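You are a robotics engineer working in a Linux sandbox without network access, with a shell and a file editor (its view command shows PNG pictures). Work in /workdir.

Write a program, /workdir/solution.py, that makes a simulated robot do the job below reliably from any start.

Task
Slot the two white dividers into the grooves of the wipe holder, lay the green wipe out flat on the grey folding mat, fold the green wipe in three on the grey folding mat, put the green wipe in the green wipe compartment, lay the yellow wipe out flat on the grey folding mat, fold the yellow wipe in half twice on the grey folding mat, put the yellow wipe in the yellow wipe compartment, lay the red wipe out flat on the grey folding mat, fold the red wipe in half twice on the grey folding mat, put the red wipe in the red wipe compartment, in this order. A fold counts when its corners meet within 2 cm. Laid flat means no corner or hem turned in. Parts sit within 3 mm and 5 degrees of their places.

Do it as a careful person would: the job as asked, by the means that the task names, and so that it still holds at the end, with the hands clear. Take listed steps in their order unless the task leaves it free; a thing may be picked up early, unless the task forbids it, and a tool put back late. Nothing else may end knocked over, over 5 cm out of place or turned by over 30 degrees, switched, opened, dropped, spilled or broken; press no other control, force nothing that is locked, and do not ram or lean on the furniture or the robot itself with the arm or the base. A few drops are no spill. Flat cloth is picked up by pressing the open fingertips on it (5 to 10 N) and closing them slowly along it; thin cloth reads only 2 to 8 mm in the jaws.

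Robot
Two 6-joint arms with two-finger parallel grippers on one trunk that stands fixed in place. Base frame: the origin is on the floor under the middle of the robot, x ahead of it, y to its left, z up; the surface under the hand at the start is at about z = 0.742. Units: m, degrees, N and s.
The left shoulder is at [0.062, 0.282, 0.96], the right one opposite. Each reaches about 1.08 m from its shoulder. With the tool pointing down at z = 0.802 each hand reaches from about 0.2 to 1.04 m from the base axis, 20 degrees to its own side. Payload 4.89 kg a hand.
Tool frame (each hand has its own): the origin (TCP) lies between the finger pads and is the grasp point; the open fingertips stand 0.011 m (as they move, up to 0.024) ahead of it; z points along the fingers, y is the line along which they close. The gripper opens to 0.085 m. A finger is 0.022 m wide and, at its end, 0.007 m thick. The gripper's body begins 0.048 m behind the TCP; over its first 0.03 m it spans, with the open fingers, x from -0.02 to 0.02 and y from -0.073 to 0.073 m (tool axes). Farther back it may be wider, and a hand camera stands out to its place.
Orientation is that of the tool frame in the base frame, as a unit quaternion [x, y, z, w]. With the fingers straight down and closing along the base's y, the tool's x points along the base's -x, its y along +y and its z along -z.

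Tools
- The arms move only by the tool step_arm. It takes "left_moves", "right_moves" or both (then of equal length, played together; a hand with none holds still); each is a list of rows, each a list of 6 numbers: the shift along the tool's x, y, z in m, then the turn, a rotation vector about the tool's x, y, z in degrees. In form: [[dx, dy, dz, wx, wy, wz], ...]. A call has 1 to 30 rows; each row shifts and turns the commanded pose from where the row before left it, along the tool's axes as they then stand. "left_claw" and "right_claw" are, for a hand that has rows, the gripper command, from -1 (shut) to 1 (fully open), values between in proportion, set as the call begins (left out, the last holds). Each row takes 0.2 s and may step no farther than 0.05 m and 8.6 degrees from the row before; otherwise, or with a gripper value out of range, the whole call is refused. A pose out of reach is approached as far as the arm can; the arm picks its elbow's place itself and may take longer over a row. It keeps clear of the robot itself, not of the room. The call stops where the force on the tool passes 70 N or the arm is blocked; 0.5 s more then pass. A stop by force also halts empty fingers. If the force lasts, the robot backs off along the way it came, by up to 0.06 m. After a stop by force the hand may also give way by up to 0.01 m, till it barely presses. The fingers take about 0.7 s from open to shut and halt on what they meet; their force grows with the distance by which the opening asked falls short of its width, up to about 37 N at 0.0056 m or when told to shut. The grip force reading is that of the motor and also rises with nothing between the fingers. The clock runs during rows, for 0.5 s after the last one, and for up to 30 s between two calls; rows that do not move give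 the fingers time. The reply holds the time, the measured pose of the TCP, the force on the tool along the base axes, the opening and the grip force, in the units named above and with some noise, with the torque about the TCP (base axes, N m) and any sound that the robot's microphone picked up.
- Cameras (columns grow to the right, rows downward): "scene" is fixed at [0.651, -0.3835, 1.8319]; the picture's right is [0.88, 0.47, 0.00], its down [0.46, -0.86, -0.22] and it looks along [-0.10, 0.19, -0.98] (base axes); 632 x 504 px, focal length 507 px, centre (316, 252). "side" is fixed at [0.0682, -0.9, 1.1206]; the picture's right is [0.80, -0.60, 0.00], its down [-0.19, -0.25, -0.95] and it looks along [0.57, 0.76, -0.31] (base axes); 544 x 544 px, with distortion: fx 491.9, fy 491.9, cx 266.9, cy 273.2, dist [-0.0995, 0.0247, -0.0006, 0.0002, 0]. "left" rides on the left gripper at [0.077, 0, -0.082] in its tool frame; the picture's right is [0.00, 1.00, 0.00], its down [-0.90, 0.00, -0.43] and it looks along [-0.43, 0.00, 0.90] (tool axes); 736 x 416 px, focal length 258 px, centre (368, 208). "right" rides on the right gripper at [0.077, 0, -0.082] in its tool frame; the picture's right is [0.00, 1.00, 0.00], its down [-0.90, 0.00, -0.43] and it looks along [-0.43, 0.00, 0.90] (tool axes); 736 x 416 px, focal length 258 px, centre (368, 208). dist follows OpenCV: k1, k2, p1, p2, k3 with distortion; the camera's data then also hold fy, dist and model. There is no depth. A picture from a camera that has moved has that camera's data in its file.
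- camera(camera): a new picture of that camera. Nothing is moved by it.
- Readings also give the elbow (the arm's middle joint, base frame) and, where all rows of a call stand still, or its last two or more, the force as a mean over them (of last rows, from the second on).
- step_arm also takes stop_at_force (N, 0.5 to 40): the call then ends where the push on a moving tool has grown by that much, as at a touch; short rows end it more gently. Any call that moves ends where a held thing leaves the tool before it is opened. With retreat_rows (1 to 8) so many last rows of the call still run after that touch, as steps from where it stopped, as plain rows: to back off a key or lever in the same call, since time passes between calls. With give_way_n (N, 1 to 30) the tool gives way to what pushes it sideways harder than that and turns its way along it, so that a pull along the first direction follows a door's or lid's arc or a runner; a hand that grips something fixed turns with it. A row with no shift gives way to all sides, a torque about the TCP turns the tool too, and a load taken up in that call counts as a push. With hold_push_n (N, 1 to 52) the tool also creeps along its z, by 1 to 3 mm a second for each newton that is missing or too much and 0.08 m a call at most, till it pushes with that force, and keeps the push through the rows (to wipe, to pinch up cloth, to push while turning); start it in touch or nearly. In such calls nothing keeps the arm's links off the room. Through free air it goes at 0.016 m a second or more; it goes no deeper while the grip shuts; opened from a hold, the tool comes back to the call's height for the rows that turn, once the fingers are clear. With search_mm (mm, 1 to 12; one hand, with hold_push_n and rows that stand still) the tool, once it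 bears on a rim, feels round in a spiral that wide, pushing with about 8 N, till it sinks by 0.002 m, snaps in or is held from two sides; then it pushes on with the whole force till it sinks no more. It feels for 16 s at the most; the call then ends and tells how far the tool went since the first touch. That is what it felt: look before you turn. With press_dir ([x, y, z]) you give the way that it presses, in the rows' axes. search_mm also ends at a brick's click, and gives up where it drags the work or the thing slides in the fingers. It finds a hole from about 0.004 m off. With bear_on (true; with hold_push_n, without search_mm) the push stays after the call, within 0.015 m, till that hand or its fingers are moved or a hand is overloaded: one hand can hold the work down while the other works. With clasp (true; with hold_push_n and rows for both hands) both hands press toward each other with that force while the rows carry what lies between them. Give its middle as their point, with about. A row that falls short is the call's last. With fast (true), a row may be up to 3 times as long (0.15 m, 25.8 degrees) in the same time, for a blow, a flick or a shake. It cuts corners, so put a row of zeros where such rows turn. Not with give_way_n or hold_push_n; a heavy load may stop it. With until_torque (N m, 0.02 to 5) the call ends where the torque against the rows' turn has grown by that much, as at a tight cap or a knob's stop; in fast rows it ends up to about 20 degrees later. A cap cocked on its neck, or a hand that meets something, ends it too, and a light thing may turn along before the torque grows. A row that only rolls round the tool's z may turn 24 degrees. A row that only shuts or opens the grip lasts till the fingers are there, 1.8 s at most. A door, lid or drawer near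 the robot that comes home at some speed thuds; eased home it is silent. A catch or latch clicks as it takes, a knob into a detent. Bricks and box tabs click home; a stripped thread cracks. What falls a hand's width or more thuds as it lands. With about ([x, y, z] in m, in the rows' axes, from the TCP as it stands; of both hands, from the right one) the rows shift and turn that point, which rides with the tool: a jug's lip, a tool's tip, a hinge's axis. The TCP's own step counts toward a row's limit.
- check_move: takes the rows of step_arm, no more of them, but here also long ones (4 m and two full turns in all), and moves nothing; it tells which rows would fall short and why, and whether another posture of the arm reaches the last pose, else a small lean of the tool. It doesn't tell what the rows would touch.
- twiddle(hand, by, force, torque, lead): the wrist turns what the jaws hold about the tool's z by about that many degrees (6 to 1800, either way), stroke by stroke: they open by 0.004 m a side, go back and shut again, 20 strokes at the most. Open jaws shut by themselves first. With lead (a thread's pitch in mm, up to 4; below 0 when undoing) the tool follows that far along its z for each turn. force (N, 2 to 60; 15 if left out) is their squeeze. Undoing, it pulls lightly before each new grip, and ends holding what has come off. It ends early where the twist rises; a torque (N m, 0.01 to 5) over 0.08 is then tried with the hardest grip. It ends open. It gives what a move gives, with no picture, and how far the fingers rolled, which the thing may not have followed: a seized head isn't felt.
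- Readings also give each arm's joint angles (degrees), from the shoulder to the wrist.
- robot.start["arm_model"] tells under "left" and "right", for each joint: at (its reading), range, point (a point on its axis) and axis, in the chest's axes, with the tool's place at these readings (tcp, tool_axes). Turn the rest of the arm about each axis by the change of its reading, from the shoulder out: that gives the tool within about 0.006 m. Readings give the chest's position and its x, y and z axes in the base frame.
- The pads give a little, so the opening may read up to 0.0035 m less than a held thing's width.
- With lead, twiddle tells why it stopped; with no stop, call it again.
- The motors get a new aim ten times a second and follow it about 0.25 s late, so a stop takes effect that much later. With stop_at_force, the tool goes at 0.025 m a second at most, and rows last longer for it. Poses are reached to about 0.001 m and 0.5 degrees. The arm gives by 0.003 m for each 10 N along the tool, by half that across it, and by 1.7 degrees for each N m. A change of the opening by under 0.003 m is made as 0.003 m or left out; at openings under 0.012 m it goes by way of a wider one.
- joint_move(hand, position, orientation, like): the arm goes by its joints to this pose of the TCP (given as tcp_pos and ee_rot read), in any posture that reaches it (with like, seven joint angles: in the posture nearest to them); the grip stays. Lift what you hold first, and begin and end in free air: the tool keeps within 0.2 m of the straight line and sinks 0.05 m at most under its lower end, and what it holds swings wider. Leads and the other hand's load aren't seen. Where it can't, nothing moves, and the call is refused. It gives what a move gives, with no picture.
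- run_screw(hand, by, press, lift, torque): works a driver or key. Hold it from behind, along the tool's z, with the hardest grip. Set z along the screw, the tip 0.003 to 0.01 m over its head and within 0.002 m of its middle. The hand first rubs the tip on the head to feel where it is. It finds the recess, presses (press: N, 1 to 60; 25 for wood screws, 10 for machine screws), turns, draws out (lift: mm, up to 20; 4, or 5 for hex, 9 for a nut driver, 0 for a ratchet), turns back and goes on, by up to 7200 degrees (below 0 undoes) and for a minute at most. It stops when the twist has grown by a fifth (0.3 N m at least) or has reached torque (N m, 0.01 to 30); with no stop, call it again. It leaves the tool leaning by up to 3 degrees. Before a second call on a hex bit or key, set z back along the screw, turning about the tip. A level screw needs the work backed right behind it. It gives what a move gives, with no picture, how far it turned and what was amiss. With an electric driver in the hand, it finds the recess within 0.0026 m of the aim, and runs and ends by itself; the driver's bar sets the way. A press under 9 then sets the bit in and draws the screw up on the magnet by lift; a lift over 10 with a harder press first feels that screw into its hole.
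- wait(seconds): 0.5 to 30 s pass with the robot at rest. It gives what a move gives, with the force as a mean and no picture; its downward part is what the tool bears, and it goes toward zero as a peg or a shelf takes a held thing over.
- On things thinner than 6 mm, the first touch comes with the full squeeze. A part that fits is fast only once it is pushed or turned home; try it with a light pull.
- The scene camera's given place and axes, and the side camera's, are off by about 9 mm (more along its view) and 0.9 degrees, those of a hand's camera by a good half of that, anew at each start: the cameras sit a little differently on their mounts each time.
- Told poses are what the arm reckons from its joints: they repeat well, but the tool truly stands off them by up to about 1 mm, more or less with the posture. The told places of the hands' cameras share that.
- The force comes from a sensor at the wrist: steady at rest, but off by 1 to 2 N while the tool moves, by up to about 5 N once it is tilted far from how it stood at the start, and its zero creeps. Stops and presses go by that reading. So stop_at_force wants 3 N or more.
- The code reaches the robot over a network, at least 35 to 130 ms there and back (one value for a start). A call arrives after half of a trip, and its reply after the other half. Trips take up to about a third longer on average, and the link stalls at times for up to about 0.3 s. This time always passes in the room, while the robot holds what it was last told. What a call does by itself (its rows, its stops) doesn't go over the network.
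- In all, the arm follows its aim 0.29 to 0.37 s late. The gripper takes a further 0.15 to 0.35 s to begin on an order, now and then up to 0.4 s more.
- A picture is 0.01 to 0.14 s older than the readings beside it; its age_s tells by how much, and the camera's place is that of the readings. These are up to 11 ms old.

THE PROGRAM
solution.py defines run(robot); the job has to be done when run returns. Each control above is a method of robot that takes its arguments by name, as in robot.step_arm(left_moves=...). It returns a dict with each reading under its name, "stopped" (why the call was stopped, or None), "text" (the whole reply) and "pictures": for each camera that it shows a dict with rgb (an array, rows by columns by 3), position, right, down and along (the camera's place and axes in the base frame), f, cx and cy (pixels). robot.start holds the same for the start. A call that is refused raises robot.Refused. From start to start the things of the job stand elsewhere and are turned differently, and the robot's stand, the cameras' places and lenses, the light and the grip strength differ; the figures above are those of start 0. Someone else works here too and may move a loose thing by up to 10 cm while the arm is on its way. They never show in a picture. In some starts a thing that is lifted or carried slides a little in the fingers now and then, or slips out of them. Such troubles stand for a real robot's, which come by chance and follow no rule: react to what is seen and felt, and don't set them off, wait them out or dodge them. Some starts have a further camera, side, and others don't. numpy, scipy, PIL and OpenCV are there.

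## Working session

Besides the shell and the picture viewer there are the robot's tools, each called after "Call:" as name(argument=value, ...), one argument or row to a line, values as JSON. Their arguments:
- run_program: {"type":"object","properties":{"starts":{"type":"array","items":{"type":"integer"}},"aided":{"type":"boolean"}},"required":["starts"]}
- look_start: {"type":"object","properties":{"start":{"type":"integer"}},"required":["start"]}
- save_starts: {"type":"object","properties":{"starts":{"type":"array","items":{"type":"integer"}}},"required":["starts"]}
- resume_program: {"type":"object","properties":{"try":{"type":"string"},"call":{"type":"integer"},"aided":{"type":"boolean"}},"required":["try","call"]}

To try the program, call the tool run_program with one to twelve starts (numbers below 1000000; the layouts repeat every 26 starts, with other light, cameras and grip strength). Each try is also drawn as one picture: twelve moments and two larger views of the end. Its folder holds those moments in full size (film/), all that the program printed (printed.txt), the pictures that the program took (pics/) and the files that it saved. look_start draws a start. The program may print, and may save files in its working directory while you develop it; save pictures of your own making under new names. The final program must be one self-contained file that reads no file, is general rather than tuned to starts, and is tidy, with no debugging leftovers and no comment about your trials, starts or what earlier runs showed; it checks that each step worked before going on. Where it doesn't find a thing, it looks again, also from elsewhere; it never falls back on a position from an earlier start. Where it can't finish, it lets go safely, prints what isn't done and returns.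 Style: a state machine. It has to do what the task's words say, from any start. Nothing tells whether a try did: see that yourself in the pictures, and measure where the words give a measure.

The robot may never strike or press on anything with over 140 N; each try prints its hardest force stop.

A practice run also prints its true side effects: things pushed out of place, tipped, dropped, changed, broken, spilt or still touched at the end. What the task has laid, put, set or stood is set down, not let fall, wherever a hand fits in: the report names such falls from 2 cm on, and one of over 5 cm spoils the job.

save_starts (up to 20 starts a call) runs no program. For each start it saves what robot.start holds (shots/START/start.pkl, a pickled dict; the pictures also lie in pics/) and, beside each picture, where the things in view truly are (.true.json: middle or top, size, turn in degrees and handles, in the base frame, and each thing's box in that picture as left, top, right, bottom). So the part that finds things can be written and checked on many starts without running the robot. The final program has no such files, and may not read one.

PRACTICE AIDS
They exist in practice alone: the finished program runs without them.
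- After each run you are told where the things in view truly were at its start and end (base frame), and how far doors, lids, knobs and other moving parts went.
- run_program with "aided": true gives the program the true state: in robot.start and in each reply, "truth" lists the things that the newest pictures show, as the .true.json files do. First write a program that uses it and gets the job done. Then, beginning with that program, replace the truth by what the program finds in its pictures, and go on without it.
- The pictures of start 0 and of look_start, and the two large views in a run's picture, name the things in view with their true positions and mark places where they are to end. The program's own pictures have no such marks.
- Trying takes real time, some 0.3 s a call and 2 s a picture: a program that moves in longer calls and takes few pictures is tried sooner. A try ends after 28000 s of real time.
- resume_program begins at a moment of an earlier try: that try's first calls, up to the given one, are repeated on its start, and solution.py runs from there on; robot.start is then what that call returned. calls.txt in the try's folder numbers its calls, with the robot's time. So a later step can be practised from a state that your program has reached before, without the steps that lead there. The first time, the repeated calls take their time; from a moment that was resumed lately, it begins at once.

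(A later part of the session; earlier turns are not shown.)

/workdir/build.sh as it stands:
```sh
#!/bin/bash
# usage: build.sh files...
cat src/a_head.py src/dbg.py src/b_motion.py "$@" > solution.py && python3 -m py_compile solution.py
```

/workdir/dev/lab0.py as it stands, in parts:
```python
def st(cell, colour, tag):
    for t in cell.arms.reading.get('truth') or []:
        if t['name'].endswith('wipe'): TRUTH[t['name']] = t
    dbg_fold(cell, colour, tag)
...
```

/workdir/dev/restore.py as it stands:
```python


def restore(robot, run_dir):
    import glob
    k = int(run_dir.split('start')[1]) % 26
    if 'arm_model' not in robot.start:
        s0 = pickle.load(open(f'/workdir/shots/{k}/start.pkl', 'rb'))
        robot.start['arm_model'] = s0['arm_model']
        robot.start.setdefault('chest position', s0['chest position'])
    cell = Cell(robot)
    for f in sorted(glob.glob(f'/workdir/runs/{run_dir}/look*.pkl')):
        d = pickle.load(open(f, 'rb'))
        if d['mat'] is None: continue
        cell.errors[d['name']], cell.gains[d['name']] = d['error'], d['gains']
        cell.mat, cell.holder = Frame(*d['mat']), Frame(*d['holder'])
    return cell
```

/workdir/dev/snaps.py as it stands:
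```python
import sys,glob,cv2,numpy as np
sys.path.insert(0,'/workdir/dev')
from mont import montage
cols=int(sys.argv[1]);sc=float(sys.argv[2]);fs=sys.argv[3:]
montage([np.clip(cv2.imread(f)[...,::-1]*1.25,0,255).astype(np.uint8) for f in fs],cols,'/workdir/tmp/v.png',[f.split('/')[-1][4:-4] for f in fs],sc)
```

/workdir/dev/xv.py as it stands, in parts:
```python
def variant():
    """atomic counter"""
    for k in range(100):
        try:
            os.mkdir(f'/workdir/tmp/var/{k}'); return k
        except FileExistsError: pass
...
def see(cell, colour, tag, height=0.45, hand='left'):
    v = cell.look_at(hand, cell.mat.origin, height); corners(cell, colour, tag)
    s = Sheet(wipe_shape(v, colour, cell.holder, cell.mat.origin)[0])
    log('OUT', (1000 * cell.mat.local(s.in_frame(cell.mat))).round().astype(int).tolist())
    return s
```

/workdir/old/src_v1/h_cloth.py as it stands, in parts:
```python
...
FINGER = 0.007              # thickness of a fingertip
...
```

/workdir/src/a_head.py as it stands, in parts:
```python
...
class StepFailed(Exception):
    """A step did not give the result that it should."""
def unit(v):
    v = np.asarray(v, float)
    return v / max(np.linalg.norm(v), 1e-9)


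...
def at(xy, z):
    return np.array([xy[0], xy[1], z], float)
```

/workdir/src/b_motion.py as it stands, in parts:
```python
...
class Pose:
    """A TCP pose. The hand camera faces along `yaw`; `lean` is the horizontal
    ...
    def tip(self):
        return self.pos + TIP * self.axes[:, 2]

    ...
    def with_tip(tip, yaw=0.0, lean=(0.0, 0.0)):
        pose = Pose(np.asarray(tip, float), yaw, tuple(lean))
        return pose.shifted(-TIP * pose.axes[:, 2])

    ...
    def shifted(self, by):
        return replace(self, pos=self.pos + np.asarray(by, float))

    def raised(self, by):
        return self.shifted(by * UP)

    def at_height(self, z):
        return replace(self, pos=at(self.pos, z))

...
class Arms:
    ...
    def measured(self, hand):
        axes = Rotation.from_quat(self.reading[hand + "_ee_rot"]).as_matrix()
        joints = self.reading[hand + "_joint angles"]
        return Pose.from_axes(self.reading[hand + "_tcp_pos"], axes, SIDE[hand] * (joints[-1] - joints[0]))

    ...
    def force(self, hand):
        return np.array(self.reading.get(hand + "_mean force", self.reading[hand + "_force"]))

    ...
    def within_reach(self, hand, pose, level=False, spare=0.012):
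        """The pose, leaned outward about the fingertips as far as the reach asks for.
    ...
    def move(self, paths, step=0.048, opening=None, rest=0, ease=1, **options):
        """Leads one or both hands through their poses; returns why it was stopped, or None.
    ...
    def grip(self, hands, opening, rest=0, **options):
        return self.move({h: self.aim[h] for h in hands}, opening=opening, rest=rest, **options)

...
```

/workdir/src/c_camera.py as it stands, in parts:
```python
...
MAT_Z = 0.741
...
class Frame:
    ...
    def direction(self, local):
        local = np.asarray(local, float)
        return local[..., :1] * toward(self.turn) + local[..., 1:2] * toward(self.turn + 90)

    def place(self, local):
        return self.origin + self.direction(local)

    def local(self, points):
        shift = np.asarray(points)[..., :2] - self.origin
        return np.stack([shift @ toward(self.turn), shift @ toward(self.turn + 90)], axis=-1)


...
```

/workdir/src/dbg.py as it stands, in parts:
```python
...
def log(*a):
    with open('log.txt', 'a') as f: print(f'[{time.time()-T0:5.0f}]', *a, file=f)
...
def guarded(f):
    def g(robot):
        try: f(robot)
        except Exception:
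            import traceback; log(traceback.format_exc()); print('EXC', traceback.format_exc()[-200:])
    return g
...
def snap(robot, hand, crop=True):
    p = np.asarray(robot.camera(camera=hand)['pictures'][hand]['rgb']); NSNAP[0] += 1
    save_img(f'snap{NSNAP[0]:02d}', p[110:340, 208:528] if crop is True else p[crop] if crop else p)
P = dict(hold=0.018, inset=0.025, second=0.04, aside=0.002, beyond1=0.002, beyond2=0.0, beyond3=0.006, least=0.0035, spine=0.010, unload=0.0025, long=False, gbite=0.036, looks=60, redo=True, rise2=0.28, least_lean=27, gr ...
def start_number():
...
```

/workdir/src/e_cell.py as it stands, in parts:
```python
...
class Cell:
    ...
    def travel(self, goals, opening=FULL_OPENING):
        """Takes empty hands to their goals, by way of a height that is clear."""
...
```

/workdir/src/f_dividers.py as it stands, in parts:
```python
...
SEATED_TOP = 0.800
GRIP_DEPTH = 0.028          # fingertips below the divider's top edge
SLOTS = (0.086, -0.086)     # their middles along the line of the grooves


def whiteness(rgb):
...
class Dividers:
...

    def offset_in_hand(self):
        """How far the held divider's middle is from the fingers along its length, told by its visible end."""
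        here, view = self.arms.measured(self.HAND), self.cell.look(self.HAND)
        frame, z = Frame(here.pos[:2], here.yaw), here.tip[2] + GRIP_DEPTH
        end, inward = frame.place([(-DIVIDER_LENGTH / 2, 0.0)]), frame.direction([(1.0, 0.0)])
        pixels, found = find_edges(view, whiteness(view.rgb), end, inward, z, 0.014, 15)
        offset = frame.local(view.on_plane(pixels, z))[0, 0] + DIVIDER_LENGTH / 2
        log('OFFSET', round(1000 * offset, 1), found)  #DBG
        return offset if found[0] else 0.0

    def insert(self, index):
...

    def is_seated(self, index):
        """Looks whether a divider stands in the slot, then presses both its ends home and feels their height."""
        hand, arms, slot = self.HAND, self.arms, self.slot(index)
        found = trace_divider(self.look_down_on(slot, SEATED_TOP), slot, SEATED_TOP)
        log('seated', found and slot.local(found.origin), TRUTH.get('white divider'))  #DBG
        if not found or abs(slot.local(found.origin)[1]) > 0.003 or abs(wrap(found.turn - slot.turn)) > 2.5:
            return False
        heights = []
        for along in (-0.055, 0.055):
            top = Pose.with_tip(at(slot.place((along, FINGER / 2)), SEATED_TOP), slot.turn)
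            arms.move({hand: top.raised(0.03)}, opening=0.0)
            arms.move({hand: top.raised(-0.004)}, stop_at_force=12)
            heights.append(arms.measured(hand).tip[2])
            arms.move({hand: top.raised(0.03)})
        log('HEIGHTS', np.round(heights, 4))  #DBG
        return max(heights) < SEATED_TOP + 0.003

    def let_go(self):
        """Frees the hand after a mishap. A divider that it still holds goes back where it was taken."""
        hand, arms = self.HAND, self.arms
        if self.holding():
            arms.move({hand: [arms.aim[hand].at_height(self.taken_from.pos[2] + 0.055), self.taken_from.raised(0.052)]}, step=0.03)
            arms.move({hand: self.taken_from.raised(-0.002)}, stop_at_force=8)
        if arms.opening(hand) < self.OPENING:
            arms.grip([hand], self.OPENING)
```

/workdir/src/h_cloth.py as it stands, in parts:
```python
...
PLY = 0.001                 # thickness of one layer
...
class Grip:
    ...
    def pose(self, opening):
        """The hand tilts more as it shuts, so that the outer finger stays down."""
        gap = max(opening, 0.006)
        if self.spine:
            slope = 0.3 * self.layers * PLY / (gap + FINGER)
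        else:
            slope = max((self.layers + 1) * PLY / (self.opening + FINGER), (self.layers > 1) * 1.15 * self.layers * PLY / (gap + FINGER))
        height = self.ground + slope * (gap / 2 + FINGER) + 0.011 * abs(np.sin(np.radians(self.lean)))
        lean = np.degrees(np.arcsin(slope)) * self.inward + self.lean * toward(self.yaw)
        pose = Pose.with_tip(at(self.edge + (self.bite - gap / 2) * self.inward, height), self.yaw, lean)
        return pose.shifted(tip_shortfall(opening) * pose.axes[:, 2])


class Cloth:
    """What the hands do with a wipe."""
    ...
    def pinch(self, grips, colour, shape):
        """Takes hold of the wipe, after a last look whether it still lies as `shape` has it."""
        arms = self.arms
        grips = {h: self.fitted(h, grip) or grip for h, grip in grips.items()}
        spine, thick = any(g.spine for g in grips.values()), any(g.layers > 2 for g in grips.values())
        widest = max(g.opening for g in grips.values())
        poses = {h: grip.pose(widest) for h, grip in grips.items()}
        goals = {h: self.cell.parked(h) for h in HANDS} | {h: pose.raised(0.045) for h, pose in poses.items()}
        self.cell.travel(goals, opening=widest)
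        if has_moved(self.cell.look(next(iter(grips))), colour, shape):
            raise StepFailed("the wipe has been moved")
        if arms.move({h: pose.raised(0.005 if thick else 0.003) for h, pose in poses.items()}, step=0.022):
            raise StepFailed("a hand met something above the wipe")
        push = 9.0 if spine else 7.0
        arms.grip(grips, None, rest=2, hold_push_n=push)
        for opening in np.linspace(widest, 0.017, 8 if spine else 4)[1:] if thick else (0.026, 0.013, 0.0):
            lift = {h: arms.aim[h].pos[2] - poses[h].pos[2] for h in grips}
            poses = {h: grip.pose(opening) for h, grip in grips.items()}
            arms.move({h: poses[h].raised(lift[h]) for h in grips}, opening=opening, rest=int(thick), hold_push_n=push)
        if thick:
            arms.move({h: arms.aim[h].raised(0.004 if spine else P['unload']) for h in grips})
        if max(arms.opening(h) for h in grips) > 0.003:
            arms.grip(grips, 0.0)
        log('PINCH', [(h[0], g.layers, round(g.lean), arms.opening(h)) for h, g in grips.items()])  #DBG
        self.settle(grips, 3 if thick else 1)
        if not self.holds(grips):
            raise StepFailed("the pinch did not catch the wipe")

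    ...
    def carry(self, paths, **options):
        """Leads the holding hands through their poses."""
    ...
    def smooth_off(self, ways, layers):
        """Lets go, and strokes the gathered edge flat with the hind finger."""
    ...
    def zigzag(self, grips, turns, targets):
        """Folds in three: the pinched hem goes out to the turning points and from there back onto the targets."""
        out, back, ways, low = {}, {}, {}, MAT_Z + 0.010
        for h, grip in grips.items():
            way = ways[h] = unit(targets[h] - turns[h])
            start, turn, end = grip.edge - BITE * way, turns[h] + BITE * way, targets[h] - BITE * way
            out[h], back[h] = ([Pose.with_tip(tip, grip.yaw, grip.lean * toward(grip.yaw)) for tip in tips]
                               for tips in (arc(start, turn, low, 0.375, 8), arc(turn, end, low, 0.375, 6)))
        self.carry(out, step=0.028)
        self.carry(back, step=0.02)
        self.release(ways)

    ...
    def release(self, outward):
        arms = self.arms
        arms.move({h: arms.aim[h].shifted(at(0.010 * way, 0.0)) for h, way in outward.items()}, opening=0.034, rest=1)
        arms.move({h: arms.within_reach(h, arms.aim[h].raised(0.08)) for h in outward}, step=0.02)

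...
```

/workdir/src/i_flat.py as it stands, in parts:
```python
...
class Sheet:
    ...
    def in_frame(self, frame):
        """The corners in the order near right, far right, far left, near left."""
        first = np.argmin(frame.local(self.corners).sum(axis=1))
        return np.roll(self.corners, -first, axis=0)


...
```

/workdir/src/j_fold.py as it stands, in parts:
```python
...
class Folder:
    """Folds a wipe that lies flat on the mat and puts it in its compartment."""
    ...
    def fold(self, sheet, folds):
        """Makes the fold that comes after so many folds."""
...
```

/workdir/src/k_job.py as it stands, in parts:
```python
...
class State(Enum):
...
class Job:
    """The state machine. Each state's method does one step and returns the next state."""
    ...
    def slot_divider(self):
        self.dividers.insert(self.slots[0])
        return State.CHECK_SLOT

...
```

View /workdir/tmp/v.png

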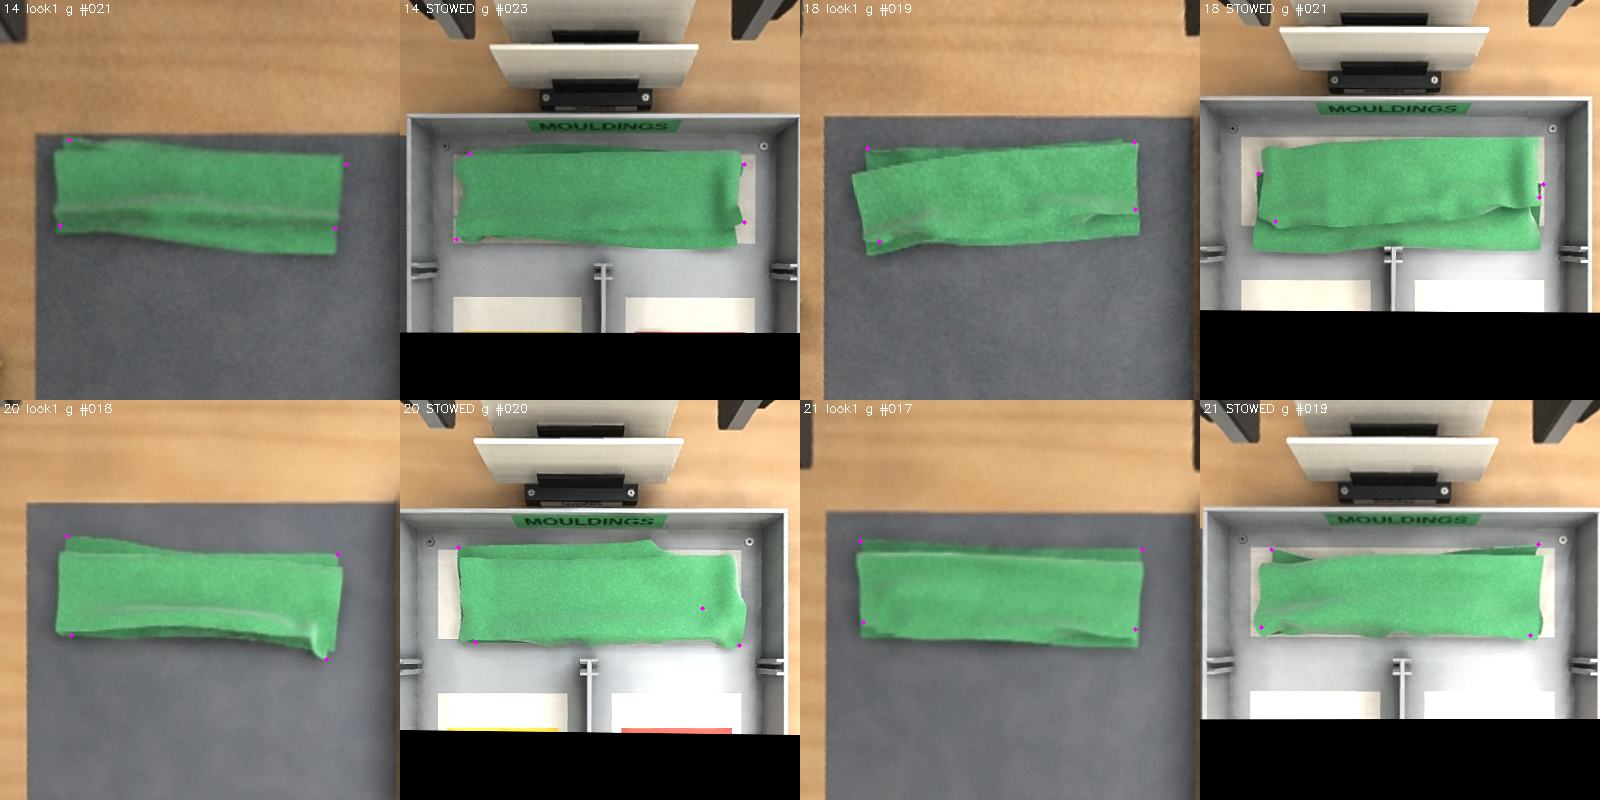

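```bash
cd /workdir; cat dev/xv.py; cat > dev/e27.py <<'E'
def probe(cell, hand, xy, yaw, forces=(3.0, 6.0)):
    arms = cell.arms
    pose = arms.within_reach(hand, Pose.with_tip(at(xy, MAT_Z + 0.006), yaw))
    arms.move({hand: [arms.aim[hand].at_height(pose.pos[2] + 0.025), pose.raised(0.025), pose]}, step=0.03, opening=0.0, rest=2)
    zero = arms.force(hand)[2]; out = []
    for f in forces:
        arms.grip([hand], None, rest=4, hold_push_n=f)
        out.append('%.2f@%.1f' % (1000 * (arms.measured(hand).tip[2] - MAT_Z), arms.force(hand)[2] - zero))
    return ' '.join(out)
def run(robot):
    cell = restore(robot, '025_start22'); arms = cell.arms; cloth = Cloth(cell); colour = P['colour'] = 'red'
    s = see(cell, colour, 'before')
    nr, fr, fl, nl = s.in_frame(cell.mat)
    log('PINCH out', (1000 * cell.mat.local(np.array([nr, fr, fl, nl]))).round().tolist())
    u, v = unit(nl - fl), unit(fr - fl)
    cell.travel({'left': Pose.with_tip(at(fl, MAT_Z + 0.04), 45.0)}, opening=0.0)
    for a, b in ((-0.02, -0.02), (0.06, 0.06), (0.035, 0.035), (0.015, 0.015), (0.008, 0.008), (0.003, 0.003), (0.06, 0.06), (0.008, 0.06), (0.06, 0.008), (0.06, -0.03)):
        log('PINCH probe', a, b, probe(cell, 'left', fl + a * u + b * v, 45.0))
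    st(cell, colour, 'after')
run = guarded(run)
E
rm -rf tmp/var; mkdir -p tmp/var; ./build.sh src/[c-j]_*.py dev/restore.py dev/xv.py dev/lab0.py dev/lab1.py dev/e27.py; cat dev/lastn.sh
```

```text
def variant():
    """atomic counter"""
    for k in range(100):
        try:
            os.mkdir(f'/workdir/tmp/var/{k}'); return k
        except FileExistsError: pass
def corners(cell, colour, tag):
    t = TRUTH.get(colour + ' wipe'); dbg_fold(cell, colour, tag + ' top %.0f' % (1000 * (t['top_z'] - MAT_Z)))
def see(cell, colour, tag, height=0.45, hand='left'):
    v = cell.look_at(hand, cell.mat.origin, height); corners(cell, colour, tag)
    s = Sheet(wipe_shape(v, colour, cell.holder, cell.mat.origin)[0])
    log('OUT', (1000 * cell.mat.local(s.in_frame(cell.mat))).round().astype(int).tolist())
    return s
#!/bin/bash
# usage: lastn.sh N pattern cols
date +%T; S=""
for R in $(ls -d runs/* | tail -$1); do echo "-- $R"; grep -E "$2|Trace|Error|stopped" $R/log.txt | sed -E 's/^\[ *[0-9]+\] +//; s/TRUE //; s/\([0-9.]+s, real [0-9.]+\) //; s/0\.0/.0/g' | cut -c1-150; S="$S $(ls $R/snap* 2>/dev/null)"; done
python3 dev/snaps.py ${3:-4} ${4:-1} $S 2>/dev/null
```

Call:
resume_program(
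  try="040_start22",
  call=100,
  aided=true,
)

```text
start 22: the program ran to its end; ended at 223 s after 33 calls; force stops 0; side effects: none; picture: runs/067_start22/film.png
truly, at the start (base frame, m): white divider middle [0.701, -0.365, 0.78], turned -90.0 degrees; white divider middle [0.745, -0.365, 0.78], turned -90.0 degrees; green wipe middle [0.773, 0.044, 0.754], its own corners [[0.785, 0.085, 0.741], [0.719, 0.136, 0.751], [0.746, -0.054, 0.741], [0.843, -0.058, 0.743]], 34% lying open; grey folding mat top [0.488, -0.005, 0.741], turned -90.0 degrees; green wipe compartment top [0.594, -0.373, 0.744], turned -90.0 degrees; yellow wipe middle [0.43, 0.308, 0.756], its own corners [[0.41, 0.272, 0.741], [0.478, 0.209, 0.756], [0.455, 0.411, 0.741], [0.35, 0.363, 0.742]], 28% lying open; yellow wipe compartment top [0.432, -0.287, 0.744], turned -90.0 degrees; red wipe middle [0.723, 0.383, 0.755], its own corners [[0.694, 0.367, 0.741], [0.645, 0.306, 0.748], [0.828, 0.4, 0.741], [0.799, 0.49, 0.742]], 35% lying open; red wipe compartment top [0.432, -0.459, 0.744], turned -90.0 degrees
truly, at the end (base frame, m): white divider middle [0.701, -0.365, 0.78], turned -90.0 degrees; white divider middle [0.745, -0.365, 0.78], turned -90.0 degrees; green wipe middle [0.773, 0.044, 0.754], its own corners [[0.785, 0.085, 0.741], [0.719, 0.136, 0.751], [0.746, -0.054, 0.741], [0.843, -0.058, 0.743]], 34% lying open; grey folding mat top [0.488, -0.005, 0.741], turned -90.0 degrees; green wipe compartment top [0.594, -0.373, 0.744], turned -90.0 degrees; yellow wipe middle [0.43, 0.308, 0.756], its own corners [[0.41, 0.272, 0.741], [0.478, 0.209, 0.756], [0.455, 0.411, 0.741], [0.35, 0.363, 0.742]], 28% lying open; yellow wipe compartment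 top [0.432, -0.287, 0.744], turned -90.0 degrees; red wipe middle [0.554, 0.086, 0.746], its own corners [[0.619, 0.156, 0.745], [0.617, 0.149, 0.757], [0.618, 0.147, 0.742], [0.62, 0.149, 0.744]], 27% lying open; red wipe compartment top [0.432, -0.459, 0.744], turned -90.0 degrees
```

```bash
cd /workdir; grep -h "PINCH\|TRUE\|Trace\|Error" runs/067_start22/log.txt | cut -c1-150
```

```text
[    3] TRUE before top 22 r 0.27 131,162,5 129,153,20 130,152,1 132,154,3 max2d 10 3d 19
[    3] PINCH out [[-7.0, 20.0], [144.0, 23.0], [134.0, 163.0], [-4.0, 167.0]]
[   10] PINCH probe -0.02 -0.02 1.80@0.1 0.30@4.4
[   24] PINCH probe 0.06 0.06 4.20@0.8 3.50@4.3
[   37] PINCH probe 0.035 0.035 5.40@1.1 4.70@3.7
[   53] PINCH probe 0.015 0.015 5.50@1.0 5.00@3.3
[   67] PINCH probe 0.008 0.008 5.30@1.1 4.70@3.9
[   79] PINCH probe 0.003 0.003 4.40@0.7 3.80@4.0
[   92] PINCH probe 0.06 0.06 3.90@0.8 3.60@4.2
[  106] PINCH probe 0.008 0.06 5.40@1.1 4.70@3.8
[  121] PINCH probe 0.06 0.008 5.20@1.2 4.60@3.7
[  126] PINCH probe 0.06 -0.03 3.50@0.3 0.40@3.1
[  126] TRUE after r 0.27 131,161,4 129,154,16 130,152,1 132,154,3 max2d 9 3d 15
```

```bash
cd /workdir; python3 - <<'E'
p='src/h_cloth.py'; s=open(p).read()
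s=s.replace('''            slope = 0.3 * self.layers * PLY / (gap + FINGER)
        else:''','''            slope = 0.3 * self.layers * PLY / (gap + FINGER)
        elif self.layers == 2 and P['drop2']:
            slope = P['drop2'] / (gap + FINGER)
        else:''')
s=s.replace("push = 9.0 if spine else 7.0","push = 9.0 if spine else P['push2'] if any(g.layers == 2 for g in grips.values()) else 7.0")
s=s.replace('''        self.carry(back, step=0.02)
        self.release(ways)''','''        self.carry(back, step=0.02)
        self.smooth_off(ways, 3)''')
open(p,'w').write(s)
p='src/dbg.py'; s=open(p).read()
s=s.replace("long=False,","long=True, drop2=None, push2=7.0,")
open(p,'w').write(s)
E
cat > dev/e28.py <<'E'
def run(robot):
    cell = restore(robot, '025_start22'); arms = cell.arms; cloth = Cloth(cell); colour = P['colour'] = 'red'
    v = variant()
    P.update([dict(second=0.012, drop2=0.0015, push2=10.0), dict(second=0.020, drop2=0.0015, push2=10.0), dict(second=0.012)][v]); P['least'] = 0.001
    s = see(cell, colour, 'before')
    f = Folder(cell, cloth, colour)
    f.fold(s, 1)
    s = see(cell, colour, 'after', 0.25); snap(robot, 'left', (slice(60, 300), slice(160, 420)))
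run = guarded(run)
E
rm -rf tmp/var; mkdir -p tmp/var; ./build.sh src/[c-j]_*.py dev/restore.py dev/xv.py dev/lab0.py dev/lab1.py dev/e28.py
```

```text
(no output)
```

Call:
resume_program(
  try="033_start22",
  call=81,
  aided=true,
)

```text
start 22: the program ran to its end; ended at 162 s after 20 calls; force stops 0; side effects: none; picture: runs/068_start22/film.png
truly, at the start (base frame, m): white divider middle [0.701, -0.365, 0.78], turned -90.0 degrees; white divider middle [0.745, -0.365, 0.78], turned -90.0 degrees; green wipe middle [0.773, 0.044, 0.754], its own corners [[0.785, 0.085, 0.741], [0.719, 0.136, 0.751], [0.746, -0.054, 0.741], [0.843, -0.058, 0.743]], 34% lying open; grey folding mat top [0.488, -0.005, 0.741], turned -90.0 degrees; green wipe compartment top [0.594, -0.373, 0.744], turned -90.0 degrees; yellow wipe middle [0.43, 0.308, 0.756], its own corners [[0.41, 0.272, 0.741], [0.478, 0.209, 0.756], [0.455, 0.411, 0.741], [0.35, 0.363, 0.742]], 28% lying open; yellow wipe compartment top [0.432, -0.287, 0.744], turned -90.0 degrees; red wipe middle [0.723, 0.383, 0.755], its own corners [[0.694, 0.367, 0.741], [0.645, 0.306, 0.748], [0.828, 0.4, 0.741], [0.799, 0.49, 0.742]], 35% lying open; red wipe compartment top [0.432, -0.459, 0.744], turned -90.0 degrees
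truly, at the end (base frame, m): white divider middle [0.701, -0.365, 0.78], turned -90.0 degrees; white divider middle [0.745, -0.365, 0.78], turned -90.0 degrees; green wipe middle [0.773, 0.044, 0.754], its own corners [[0.785, 0.085, 0.741], [0.719, 0.136, 0.751], [0.746, -0.054, 0.741], [0.843, -0.058, 0.743]], 34% lying open; grey folding mat top [0.488, -0.005, 0.741], turned -90.0 degrees; green wipe compartment top [0.594, -0.373, 0.744], turned -90.0 degrees; yellow wipe middle [0.43, 0.308, 0.756], its own corners [[0.41, 0.272, 0.741], [0.478, 0.209, 0.756], [0.455, 0.411, 0.741], [0.35, 0.363, 0.742]], 28% lying open; yellow wipe compartment top [0.432, -0.287, 0.744], turned -90.0 degrees; red wipe middle [0.554, 0.084, 0.746], its own corners [[0.618, 0.153, 0.754], [0.616, 0.143, 0.762], [0.619, 0.147, 0.742], [0.617, 0.156, 0.745]], 27% lying open; red wipe compartment top [0.432, -0.459, 0.744], turned -90.0 degrees
```

Call:
resume_program(
  try="033_start22",
  call=81,
  aided=true,
)

```text
start 22: the program ran to its end; ended at 166 s after 22 calls; force stops 0; side effects: none; picture: runs/069_start22/film.png
truly, at the start (base frame, m): white divider middle [0.701, -0.365, 0.78], turned -90.0 degrees; white divider middle [0.745, -0.365, 0.78], turned -90.0 degrees; green wipe middle [0.773, 0.044, 0.754], its own corners [[0.785, 0.085, 0.741], [0.719, 0.136, 0.751], [0.746, -0.054, 0.741], [0.843, -0.058, 0.743]], 34% lying open; grey folding mat top [0.488, -0.005, 0.741], turned -90.0 degrees; green wipe compartment top [0.594, -0.373, 0.744], turned -90.0 degrees; yellow wipe middle [0.43, 0.308, 0.756], its own corners [[0.41, 0.272, 0.741], [0.478, 0.209, 0.756], [0.455, 0.411, 0.741], [0.35, 0.363, 0.742]], 28%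 lying open; yellow wipe compartment top [0.432, -0.287, 0.744], turned -90.0 degrees; red wipe middle [0.723, 0.383, 0.755], its own corners [[0.694, 0.367, 0.741], [0.645, 0.306, 0.748], [0.828, 0.4, 0.741], [0.799, 0.49, 0.742]], 35% lying open; red wipe compartment top [0.432, -0.459, 0.744], turned -90.0 degrees
truly, at the end (base frame, m): white divider middle [0.701, -0.365, 0.78], turned -90.0 degrees; white divider middle [0.745, -0.365, 0.78], turned -90.0 degrees; green wipe middle [0.773, 0.044, 0.754], its own corners [[0.785, 0.085, 0.741], [0.719, 0.136, 0.751], [0.746, -0.054, 0.741], [0.843, -0.058, 0.743]], 34% lying open; grey folding mat top [0.488, -0.005, 0.741], turned -90.0 degrees; green wipe compartment top [0.594, -0.373, 0.744], turned -90.0 degrees; yellow wipe middle [0.43, 0.308, 0.756], its own corners [[0.41, 0.272, 0.741], [0.478, 0.209, 0.756], [0.455, 0.411, 0.741], [0.35, 0.363, 0.742]], 28% lying open; yellow wipe compartment top [0.432, -0.287, 0.744], turned -90.0 degrees; red wipe middle [0.554, 0.086, 0.746], its own corners [[0.617, 0.155, 0.75], [0.616, 0.147, 0.762], [0.619, 0.147, 0.742], [0.618, 0.156, 0.745]], 27% lying open; red wipe compartment top [0.432, -0.459, 0.744], turned -90.0 degrees
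```

```bash
cd /workdir; dev/lastn.sh 2 'TRUE|PINCH|OUT' 2 2
```

```text
20:33:18
-- runs/068_start22
before top 18 r 0.51 128,-123,16 130,-124,3 130,152,4 131,153,11 max2d 2 3d 13
OUT [[-5, -123], [137, -126], [139, 157], [-3, 159]]
PINCH [('l', 2, 0, .0044)]
turned r 0.27 133,143,21 130,127,14 131,152,1 129,161,5 max2d 34 3d 35
after top 23 r 0.27 130,158,13 128,148,21 131,152,1 129,161,4 max2d 13 3d 21
OUT [[-5, 16], [155, 15], [98, 161], [-5, 164]]
-- runs/069_start22
before top 18 r 0.51 128,-123,16 130,-124,3 130,152,4 131,153,11 max2d 2 3d 13
OUT [[-5, -123], [137, -126], [139, 157], [-3, 159]]
PINCH [('l', 2, 0, .0067)]
PINCH chew [.0067]
turned r 0.26 129,157,15 130,131,16 131,152,1 130,161,4 max2d 30 3d 32
after top 25 r 0.27 129,160,9 128,152,21 131,152,1 130,161,4 max2d 9 3d 20
OUT [[-5, 15], [164, 28], [97, 166], [-5, 167]]
```

View /workdir/tmp/v.png

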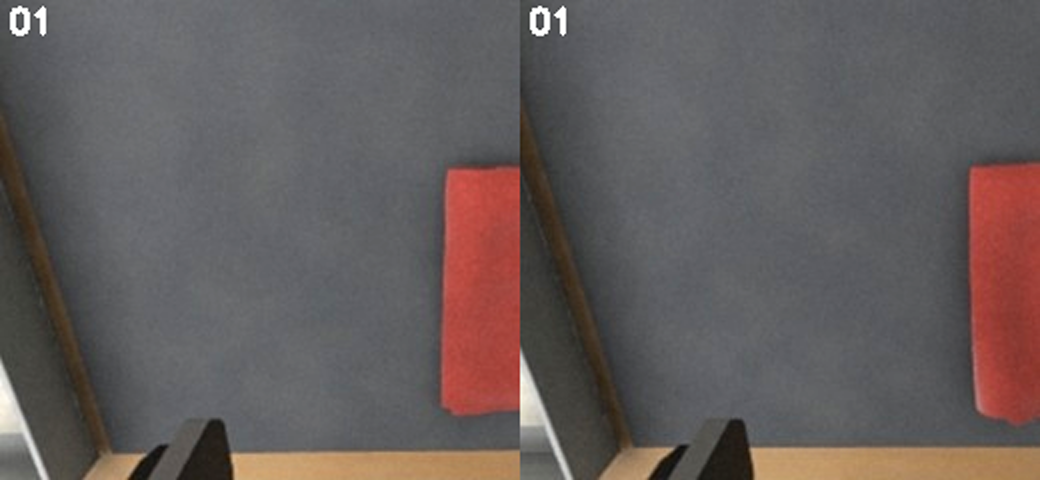

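```bash
cd /workdir; grep -h "FAILED" runs/*/log.txt | sed -E 's/^\[ *[0-9]+\] +//' | sort | uniq -c; grep -l "has been moved" runs/*/log.txt; cat > tmp/q2.py <<'E'
import glob,pickle,numpy as np,os
for d in sorted(glob.glob('runs/0*')):
    fs=sorted(glob.glob(d+'/look*.pkl'))
    if len(fs)<8: continue
    last={}; ev=[]
    for f in (fs[0],fs[len(fs)//2],fs[-1]):
        T=pickle.load(open(f,'rb'))['truth']
        for n,t in T.items():
            if n=='white divider' or n.endswith(' wipe'): continue
            p=np.array(t.get('centre') or t.get('top'))
            if n in last and np.abs(p-last[n]).max()>0.002: ev.append((n,(p-last[n]).round(3).tolist()))
            last[n]=p
    if ev: print(d,ev)
print('done')
E
python3 tmp/q2.py; grep -h "OFFSET\|HEIGHTS" runs/*/log.txt | sed -E 's/^\[ *[0-9]+\] +//' | tr '\n' ';' | cut -c1-1500
```

```text
     21 FAILED a hand did not get to its place
      1 FAILED a hand met something on its way
      6 FAILED no standing divider was found
      1 FAILED the divider did not come up with the hand
     13 FAILED the pinch did not catch all layers
      8 FAILED the pinch did not catch the wipe
     10 FAILED the wipe is not in the fingers
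     15 FAILED the wipe slipped from the fingers
done
OFFSET -1.5 [ True];HEIGHTS [0.7999 0.7998];OFFSET -2.1 [ True];OFFSET 0.7 [ True];HEIGHTS [0.7993 0.7996];OFFSET -2.0 [ True];OFFSET 0.7 [ True];HEIGHTS [0.7994 0.7995];OFFSET -10.9 [False];HEIGHTS [0.8 0.8];OFFSET -0.8 [False];HEIGHTS [0.7999 0.7998];OFFSET -1.0 [ True];HEIGHTS [0.7998 0.7997];OFFSET -0.5 [ True];HEIGHTS [0.7997 0.7999];OFFSET -11.2 [False];HEIGHTS [0.7995 0.7994];OFFSET -0.4 [False];HEIGHTS [0.7997 0.7997];OFFSET -9.0 [False];HEIGHTS [0.7998 0.7999];OFFSET -0.9 [False];HEIGHTS [0.8    0.7999];
```

```bash
cd /workdir; f=$(grep -l "no standing divider" runs/*/log.txt); echo $f; grep -n "OFFSET\|DIV \|stop_at_force\|hold_push\|seated\|HEIGHTS" $f | sed -E 's/\[ *[0-9]+\] +//; s/stopped in row.*/STOP/' | head -40 | cut -c1-200
```

```text
runs/007_start1/log.txt runs/020_start0/log.txt
runs/007_start1/log.txt:48:t=45.5 (1.1s, real 4.3) l [0.7547, 0.0549, 0.772] e1 F[0.8, -1.9, 5.0] o0.0401 {'hold_push_n': 7.0}  
runs/007_start1/log.txt:49:t=47.9 (2.4s, real 12.2) l [0.7553, 0.055, 0.768] e3 F[-1.2, 0.1, 6.7] o0.0015 {'hold_push_n': 7.0}  
runs/007_start1/log.txt:64:t=67.4 (1.2s, real 3.6) l [0.6175, 0.1619, 0.7675] e3 F[0.1, 0.2, 1.7] o0.0283 r [0.4975, -0.1077, 0.7676] e3 F[-0.3, 0.0, 3.8] o0.0289 {'hold_push_n': 7.0}  
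runs/007_start1/log.txt:65:t=73.3 (5.9s, real 28.3) l [0.6166, 0.1627, 0.7693] e2 F[-3.2, 2.4, 7.4] o0.0029 r [0.4975, -0.1077, 0.7679] e1 F[-0.1, -0.3, 5.5] o0.0 {'hold_push_n': 7.0}  
runs/007_start1/log.txt:79:t=88.3 (1.1s, real 2.6) l [0.505, 0.1139, 0.7679] e3 F[-0.5, 2.0, 5.3] o0.0283 r [0.4625, -0.093, 0.7683] e2 F[-0.2, -0.2, 6.9] o0.0276 {'hold_push_n': 7.0}  ['stops so far:
runs/007_start1/log.txt:80:t=90.1 (1.8s, real 5.7) l [0.5058, 0.1128, 0.7681] e2 F[0.9, 1.3, 9.6] o0.0015 r [0.4619, -0.0934, 0.7705] e4 F[-1.3, -2.2, 8.5] o0.0025 {'hold_push_n': 7.0}  ['stops so far
runs/007_start1/log.txt:85:t=96.5 (2.1s, real 7.7) l [0.3239, 0.1231, 1.065] e58 F[0.3, -3.4, -1.7] o0.0015 r [0.3234, -0.1315, 1.0653] e58 F[0.9, 3.0, -0.2] o0.0021 {'stop_at_force': 3} STOP
runs/007_start1/log.txt:100:t=114.3 (1.2s, real 2.2) l [0.4123, -0.1203, 0.7674] e4 F[0.6, -1.1, 3.2] o0.0276 r [0.6515, -0.1274, 0.7678] e3 F[-1.5, -1.0, 5.3] o0.0276 {'hold_push_n': 7.0}  ['stops so
runs/007_start1/log.txt:101:t=116.2 (1.9s, real 4.8) l [0.4137, -0.1198, 0.7684] e2 F[0.5, 0.1, 6.7] o0.0047 r [0.6519, -0.1259, 0.7682] e2 F[-0.2, 1.4, 6.4] o0.0 {'hold_push_n': 7.0}  ['stops so far:
runs/020_start0/log.txt:22:t=18.9 (2.5s, real 2.2) r [0.7499, -0.3651, 0.8033] e1 F[-0.1, 0.8, 1.3] o0.0265 {'stop_at_force': 8}  
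runs/020_start0/log.txt:25:DIV 0.0039 [([0.75, -0.365, 0.832], -90.0, 0), ([0.795, -0.365, 0.78], -90.0, 0)]
runs/020_start0/log.txt:28:DIV 0.0039 [([0.572, -0.287, 0.827], -90.0, 0), ([0.795, -0.365, 0.78], -90.0, 0)]
runs/020_start0/log.txt:30:OFFSET -1.5 [ True]
runs/020_start0/log.txt:32:DIV 0.0039 [([0.572, -0.285, 0.822], -90.0, 0), ([0.795, -0.365, 0.78], -90.0, 0)]
runs/020_start0/log.txt:33:t=28.3 (3.1s, real 3.7) r [0.5727, -0.2855, 0.7953] e3 F[-0.5, 0.5, 1.5] o0.0039 {'stop_at_force': 8} STOP
runs/020_start0/log.txt:34:DIV 0.0039 [([0.572, -0.285, 0.772], -90.0, 0), ([0.795, -0.365, 0.78], -90.0, 0)]
runs/020_start0/log.txt:35:t=29.7 (1.4s, real 2.2) r [0.5727, -0.2855, 0.7952] e0 F[-1.8, 1.3, 13.5] o0.0039 {'hold_push_n': 15}  
runs/020_start0/log.txt:42:seated [0.0014 0.0006] [{'name': 'white divider', 'centre': [0.572, -0.285, 0.772], 'size': [0.164, 0.004, 0.056], 'yaw': -90.0, 'tilt': 0, 'foot_top_z': [0.744, 0.8]}, {'na
runs/020_start0/log.txt:44:t=38.4 (2.0s, real 2.0) r [0.5694, -0.3419, 0.8239] e4 F[-1.2, 0.6, 10.4] o0.0 {'stop_at_force': 12}  
runs/020_start0/log.txt:47:t=42.6 (2.1s, real 3.0) r [0.5699, -0.2318, 0.8238] e4 F[-0.7, 0.0, 7.5] o0.0 {'stop_at_force': 12}  
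runs/020_start0/log.txt:49:HEIGHTS [0.7999 0.7998]
runs/020_start0/log.txt:58:t=51.6 (2.5s, real 4.1) r [0.7946, -0.3653, 0.8034] e1 F[-0.5, 0.1, 0.9] o0.0265 {'stop_at_force': 8}  
runs/020_start0/log.txt:61:DIV 0.0039 [([0.572, -0.285, 0.772], -90.0, 0), ([0.794, -0.365, 0.832], -90.0, 0)]
runs/020_start0/log.txt:64:DIV 0.0039 [([0.572, -0.285, 0.772], -90.0, 0), ([0.572, -0.458, 0.827], -90.0, 0)]
runs/020_start0/log.txt:66:OFFSET -2.1 [ True]
runs/020_start0/log.txt:68:DIV 0.0039 [([0.572, -0.285, 0.772], -90.0, 0), ([0.572, -0.456, 0.823], -90.0, 0)]
runs/020_start0/log.txt:69:t=60.8 (2.4s, real 5.6) r [0.573, -0.4572, 0.8133] e21 F[-0.1, 0.7, 0.6] o0.0039 {'stop_at_force': 8} STOP
runs/020_start0/log.txt:70:DIV 0.0039 [([0.572, -0.285, 0.772], -90.0, 0), ([0.572, -0.456, 0.792], -90.0, 13)]
runs/020_start0/log.txt:71:t=62.2 (1.4s, real 3.2) r [0.5733, -0.4568, 0.8116] e2 F[-3.0, 0.4, 14.9] o0.0039 {'hold_push_n': 15}  
runs/020_start0/log.txt:78:seated None [{'name': 'white divider', 'centre': [0.572, -0.285, 0.772], 'size': [0.164, 0.004, 0.056], 'yaw': -90.0, 'tilt': 0, 'foot_top_z': [0.744, 0.8]}, {'name': 'white
runs/020_start0/log.txt:97:seated None [{'name': 'white divider', 'centre': [0.572, -0.285, 0.772], 'size': [0.164, 0.004, 0.056], 'yaw': -90.0, 'tilt': 0, 'foot_top_z': [0.744, 0.8]}, {'name': 'white
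runs/020_start0/log.txt:118:seated None [{'name': 'white divider', 'centre': [0.572, -0.285, 0.772], 'size': [0.164, 0.004, 0.056], 'yaw': -90.0, 'tilt': 0, 'foot_top_z': [0.744, 0.8]}, {'name': 'whit
runs/020_start0/log.txt:137:seated None [{'name': 'white divider', 'centre': [0.572, -0.285, 0.772], 'size': [0.164, 0.004, 0.056], 'yaw': -90.0, 'tilt': 0, 'foot_top_z': [0.744, 0.8]}, {'name': 'whit
runs/020_start0/log.txt:156:seated None [{'name': 'white divider', 'centre': [0.572, -0.285, 0.772], 'size': [0.164, 0.004, 0.056], 'yaw': -90.0, 'tilt': 0, 'foot_top_z': [0.744, 0.8]}, {'name': 'whit
runs/020_start0/log.txt:175:seated None [{'name': 'white divider', 'centre': [0.572, -0.285, 0.772], 'size': [0.164, 0.004, 0.056], 'yaw': -90.0, 'tilt': 0, 'foot_top_z': [0.744, 0.8]}, {'name': 'whit
```

```bash
cd /workdir; python3 - <<'E'
p='src/f_dividers.py'; s=open(p).read()
a=s.index('    def offset_in_hand'); b=s.index('    def is_seated')
s=s[:a]+'''    def insert(self, index, attempt):
        """Lowers the divider into its grooves, and lets go only once both its ends are in them."""
        hand, arms, slot = self.HAND, self.arms, self.slot(index)
        seated = Pose.with_tip(at(slot.place(AIMS[attempt % len(AIMS)]), SEATED_TOP - GRIP_DEPTH), slot.turn)
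        self.carry([seated.shifted(at(slot.direction((0.0, -0.03)), 0.062)), seated.raised(0.052)], step=0.03, ease=2)
        self.carry(seated.raised(-0.004), stop_at_force=8)
        if arms.aim[hand].pos[2] > seated.pos[2] + 0.011:
            raise StepFailed("the divider does not enter its grooves")
        arms.grip([hand], None, rest=3, hold_push_n=15)
        arms.grip([hand], self.OPENING)
        arms.move({hand: seated.raised(0.06)})

'''+s[b:]
s=s.replace('''SLOTS = (0.086, -0.086)     # their middles along the line of the grooves
''','''SLOTS = (0.086, -0.086)     # their middles along the line of the grooves
AIMS = ((0.0, 0.0), (0.0, 0.0), (0.002, 0.0), (-0.002, 0.0), (0.0, 0.0015), (0.0, -0.0015))     # off a slot, attempt by attempt
''')
s=s.replace('''            arms.move({hand: [arms.aim[hand].at_height(self.taken_from.pos[2] + 0.055), self.taken_from.raised(0.052)]}, step=0.03)
            arms.move({hand: self.taken_from.raised(-0.002)}, stop_at_force=8)''','''            above = self.taken_from.raised(0.07)
            arms.move({hand: [arms.aim[hand].at_height(above.pos[2]), above]}, step=0.03)
            arms.move({hand: self.taken_from.raised(-0.004)}, stop_at_force=15)''')
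open(p,'w').write(s)
p='src/k_job.py'; s=open(p).read()
s=s.replace("self.dividers.insert(self.slots[0])","self.dividers.insert(self.slots[0], self.visits[State.SLOT_DIVIDER] - 1)")
open(p,'w').write(s)
p='src/dbg.py'; s=open(p).read()
s=s.replace("second=0.04,","second=0.016,").replace("drop2=None, push2=7.0","drop2=0.0015, push2=10.0")
open(p,'w').write(s)
E
cat > dev/div.py <<'E'
def run(robot):
    job = Job(robot); job.colours = []
    job.run()
run = guarded(run)
E
./build.sh src/[c-k]_*.py dev/div.py; python3 -c "import solution"
```

```text
(no output)
```

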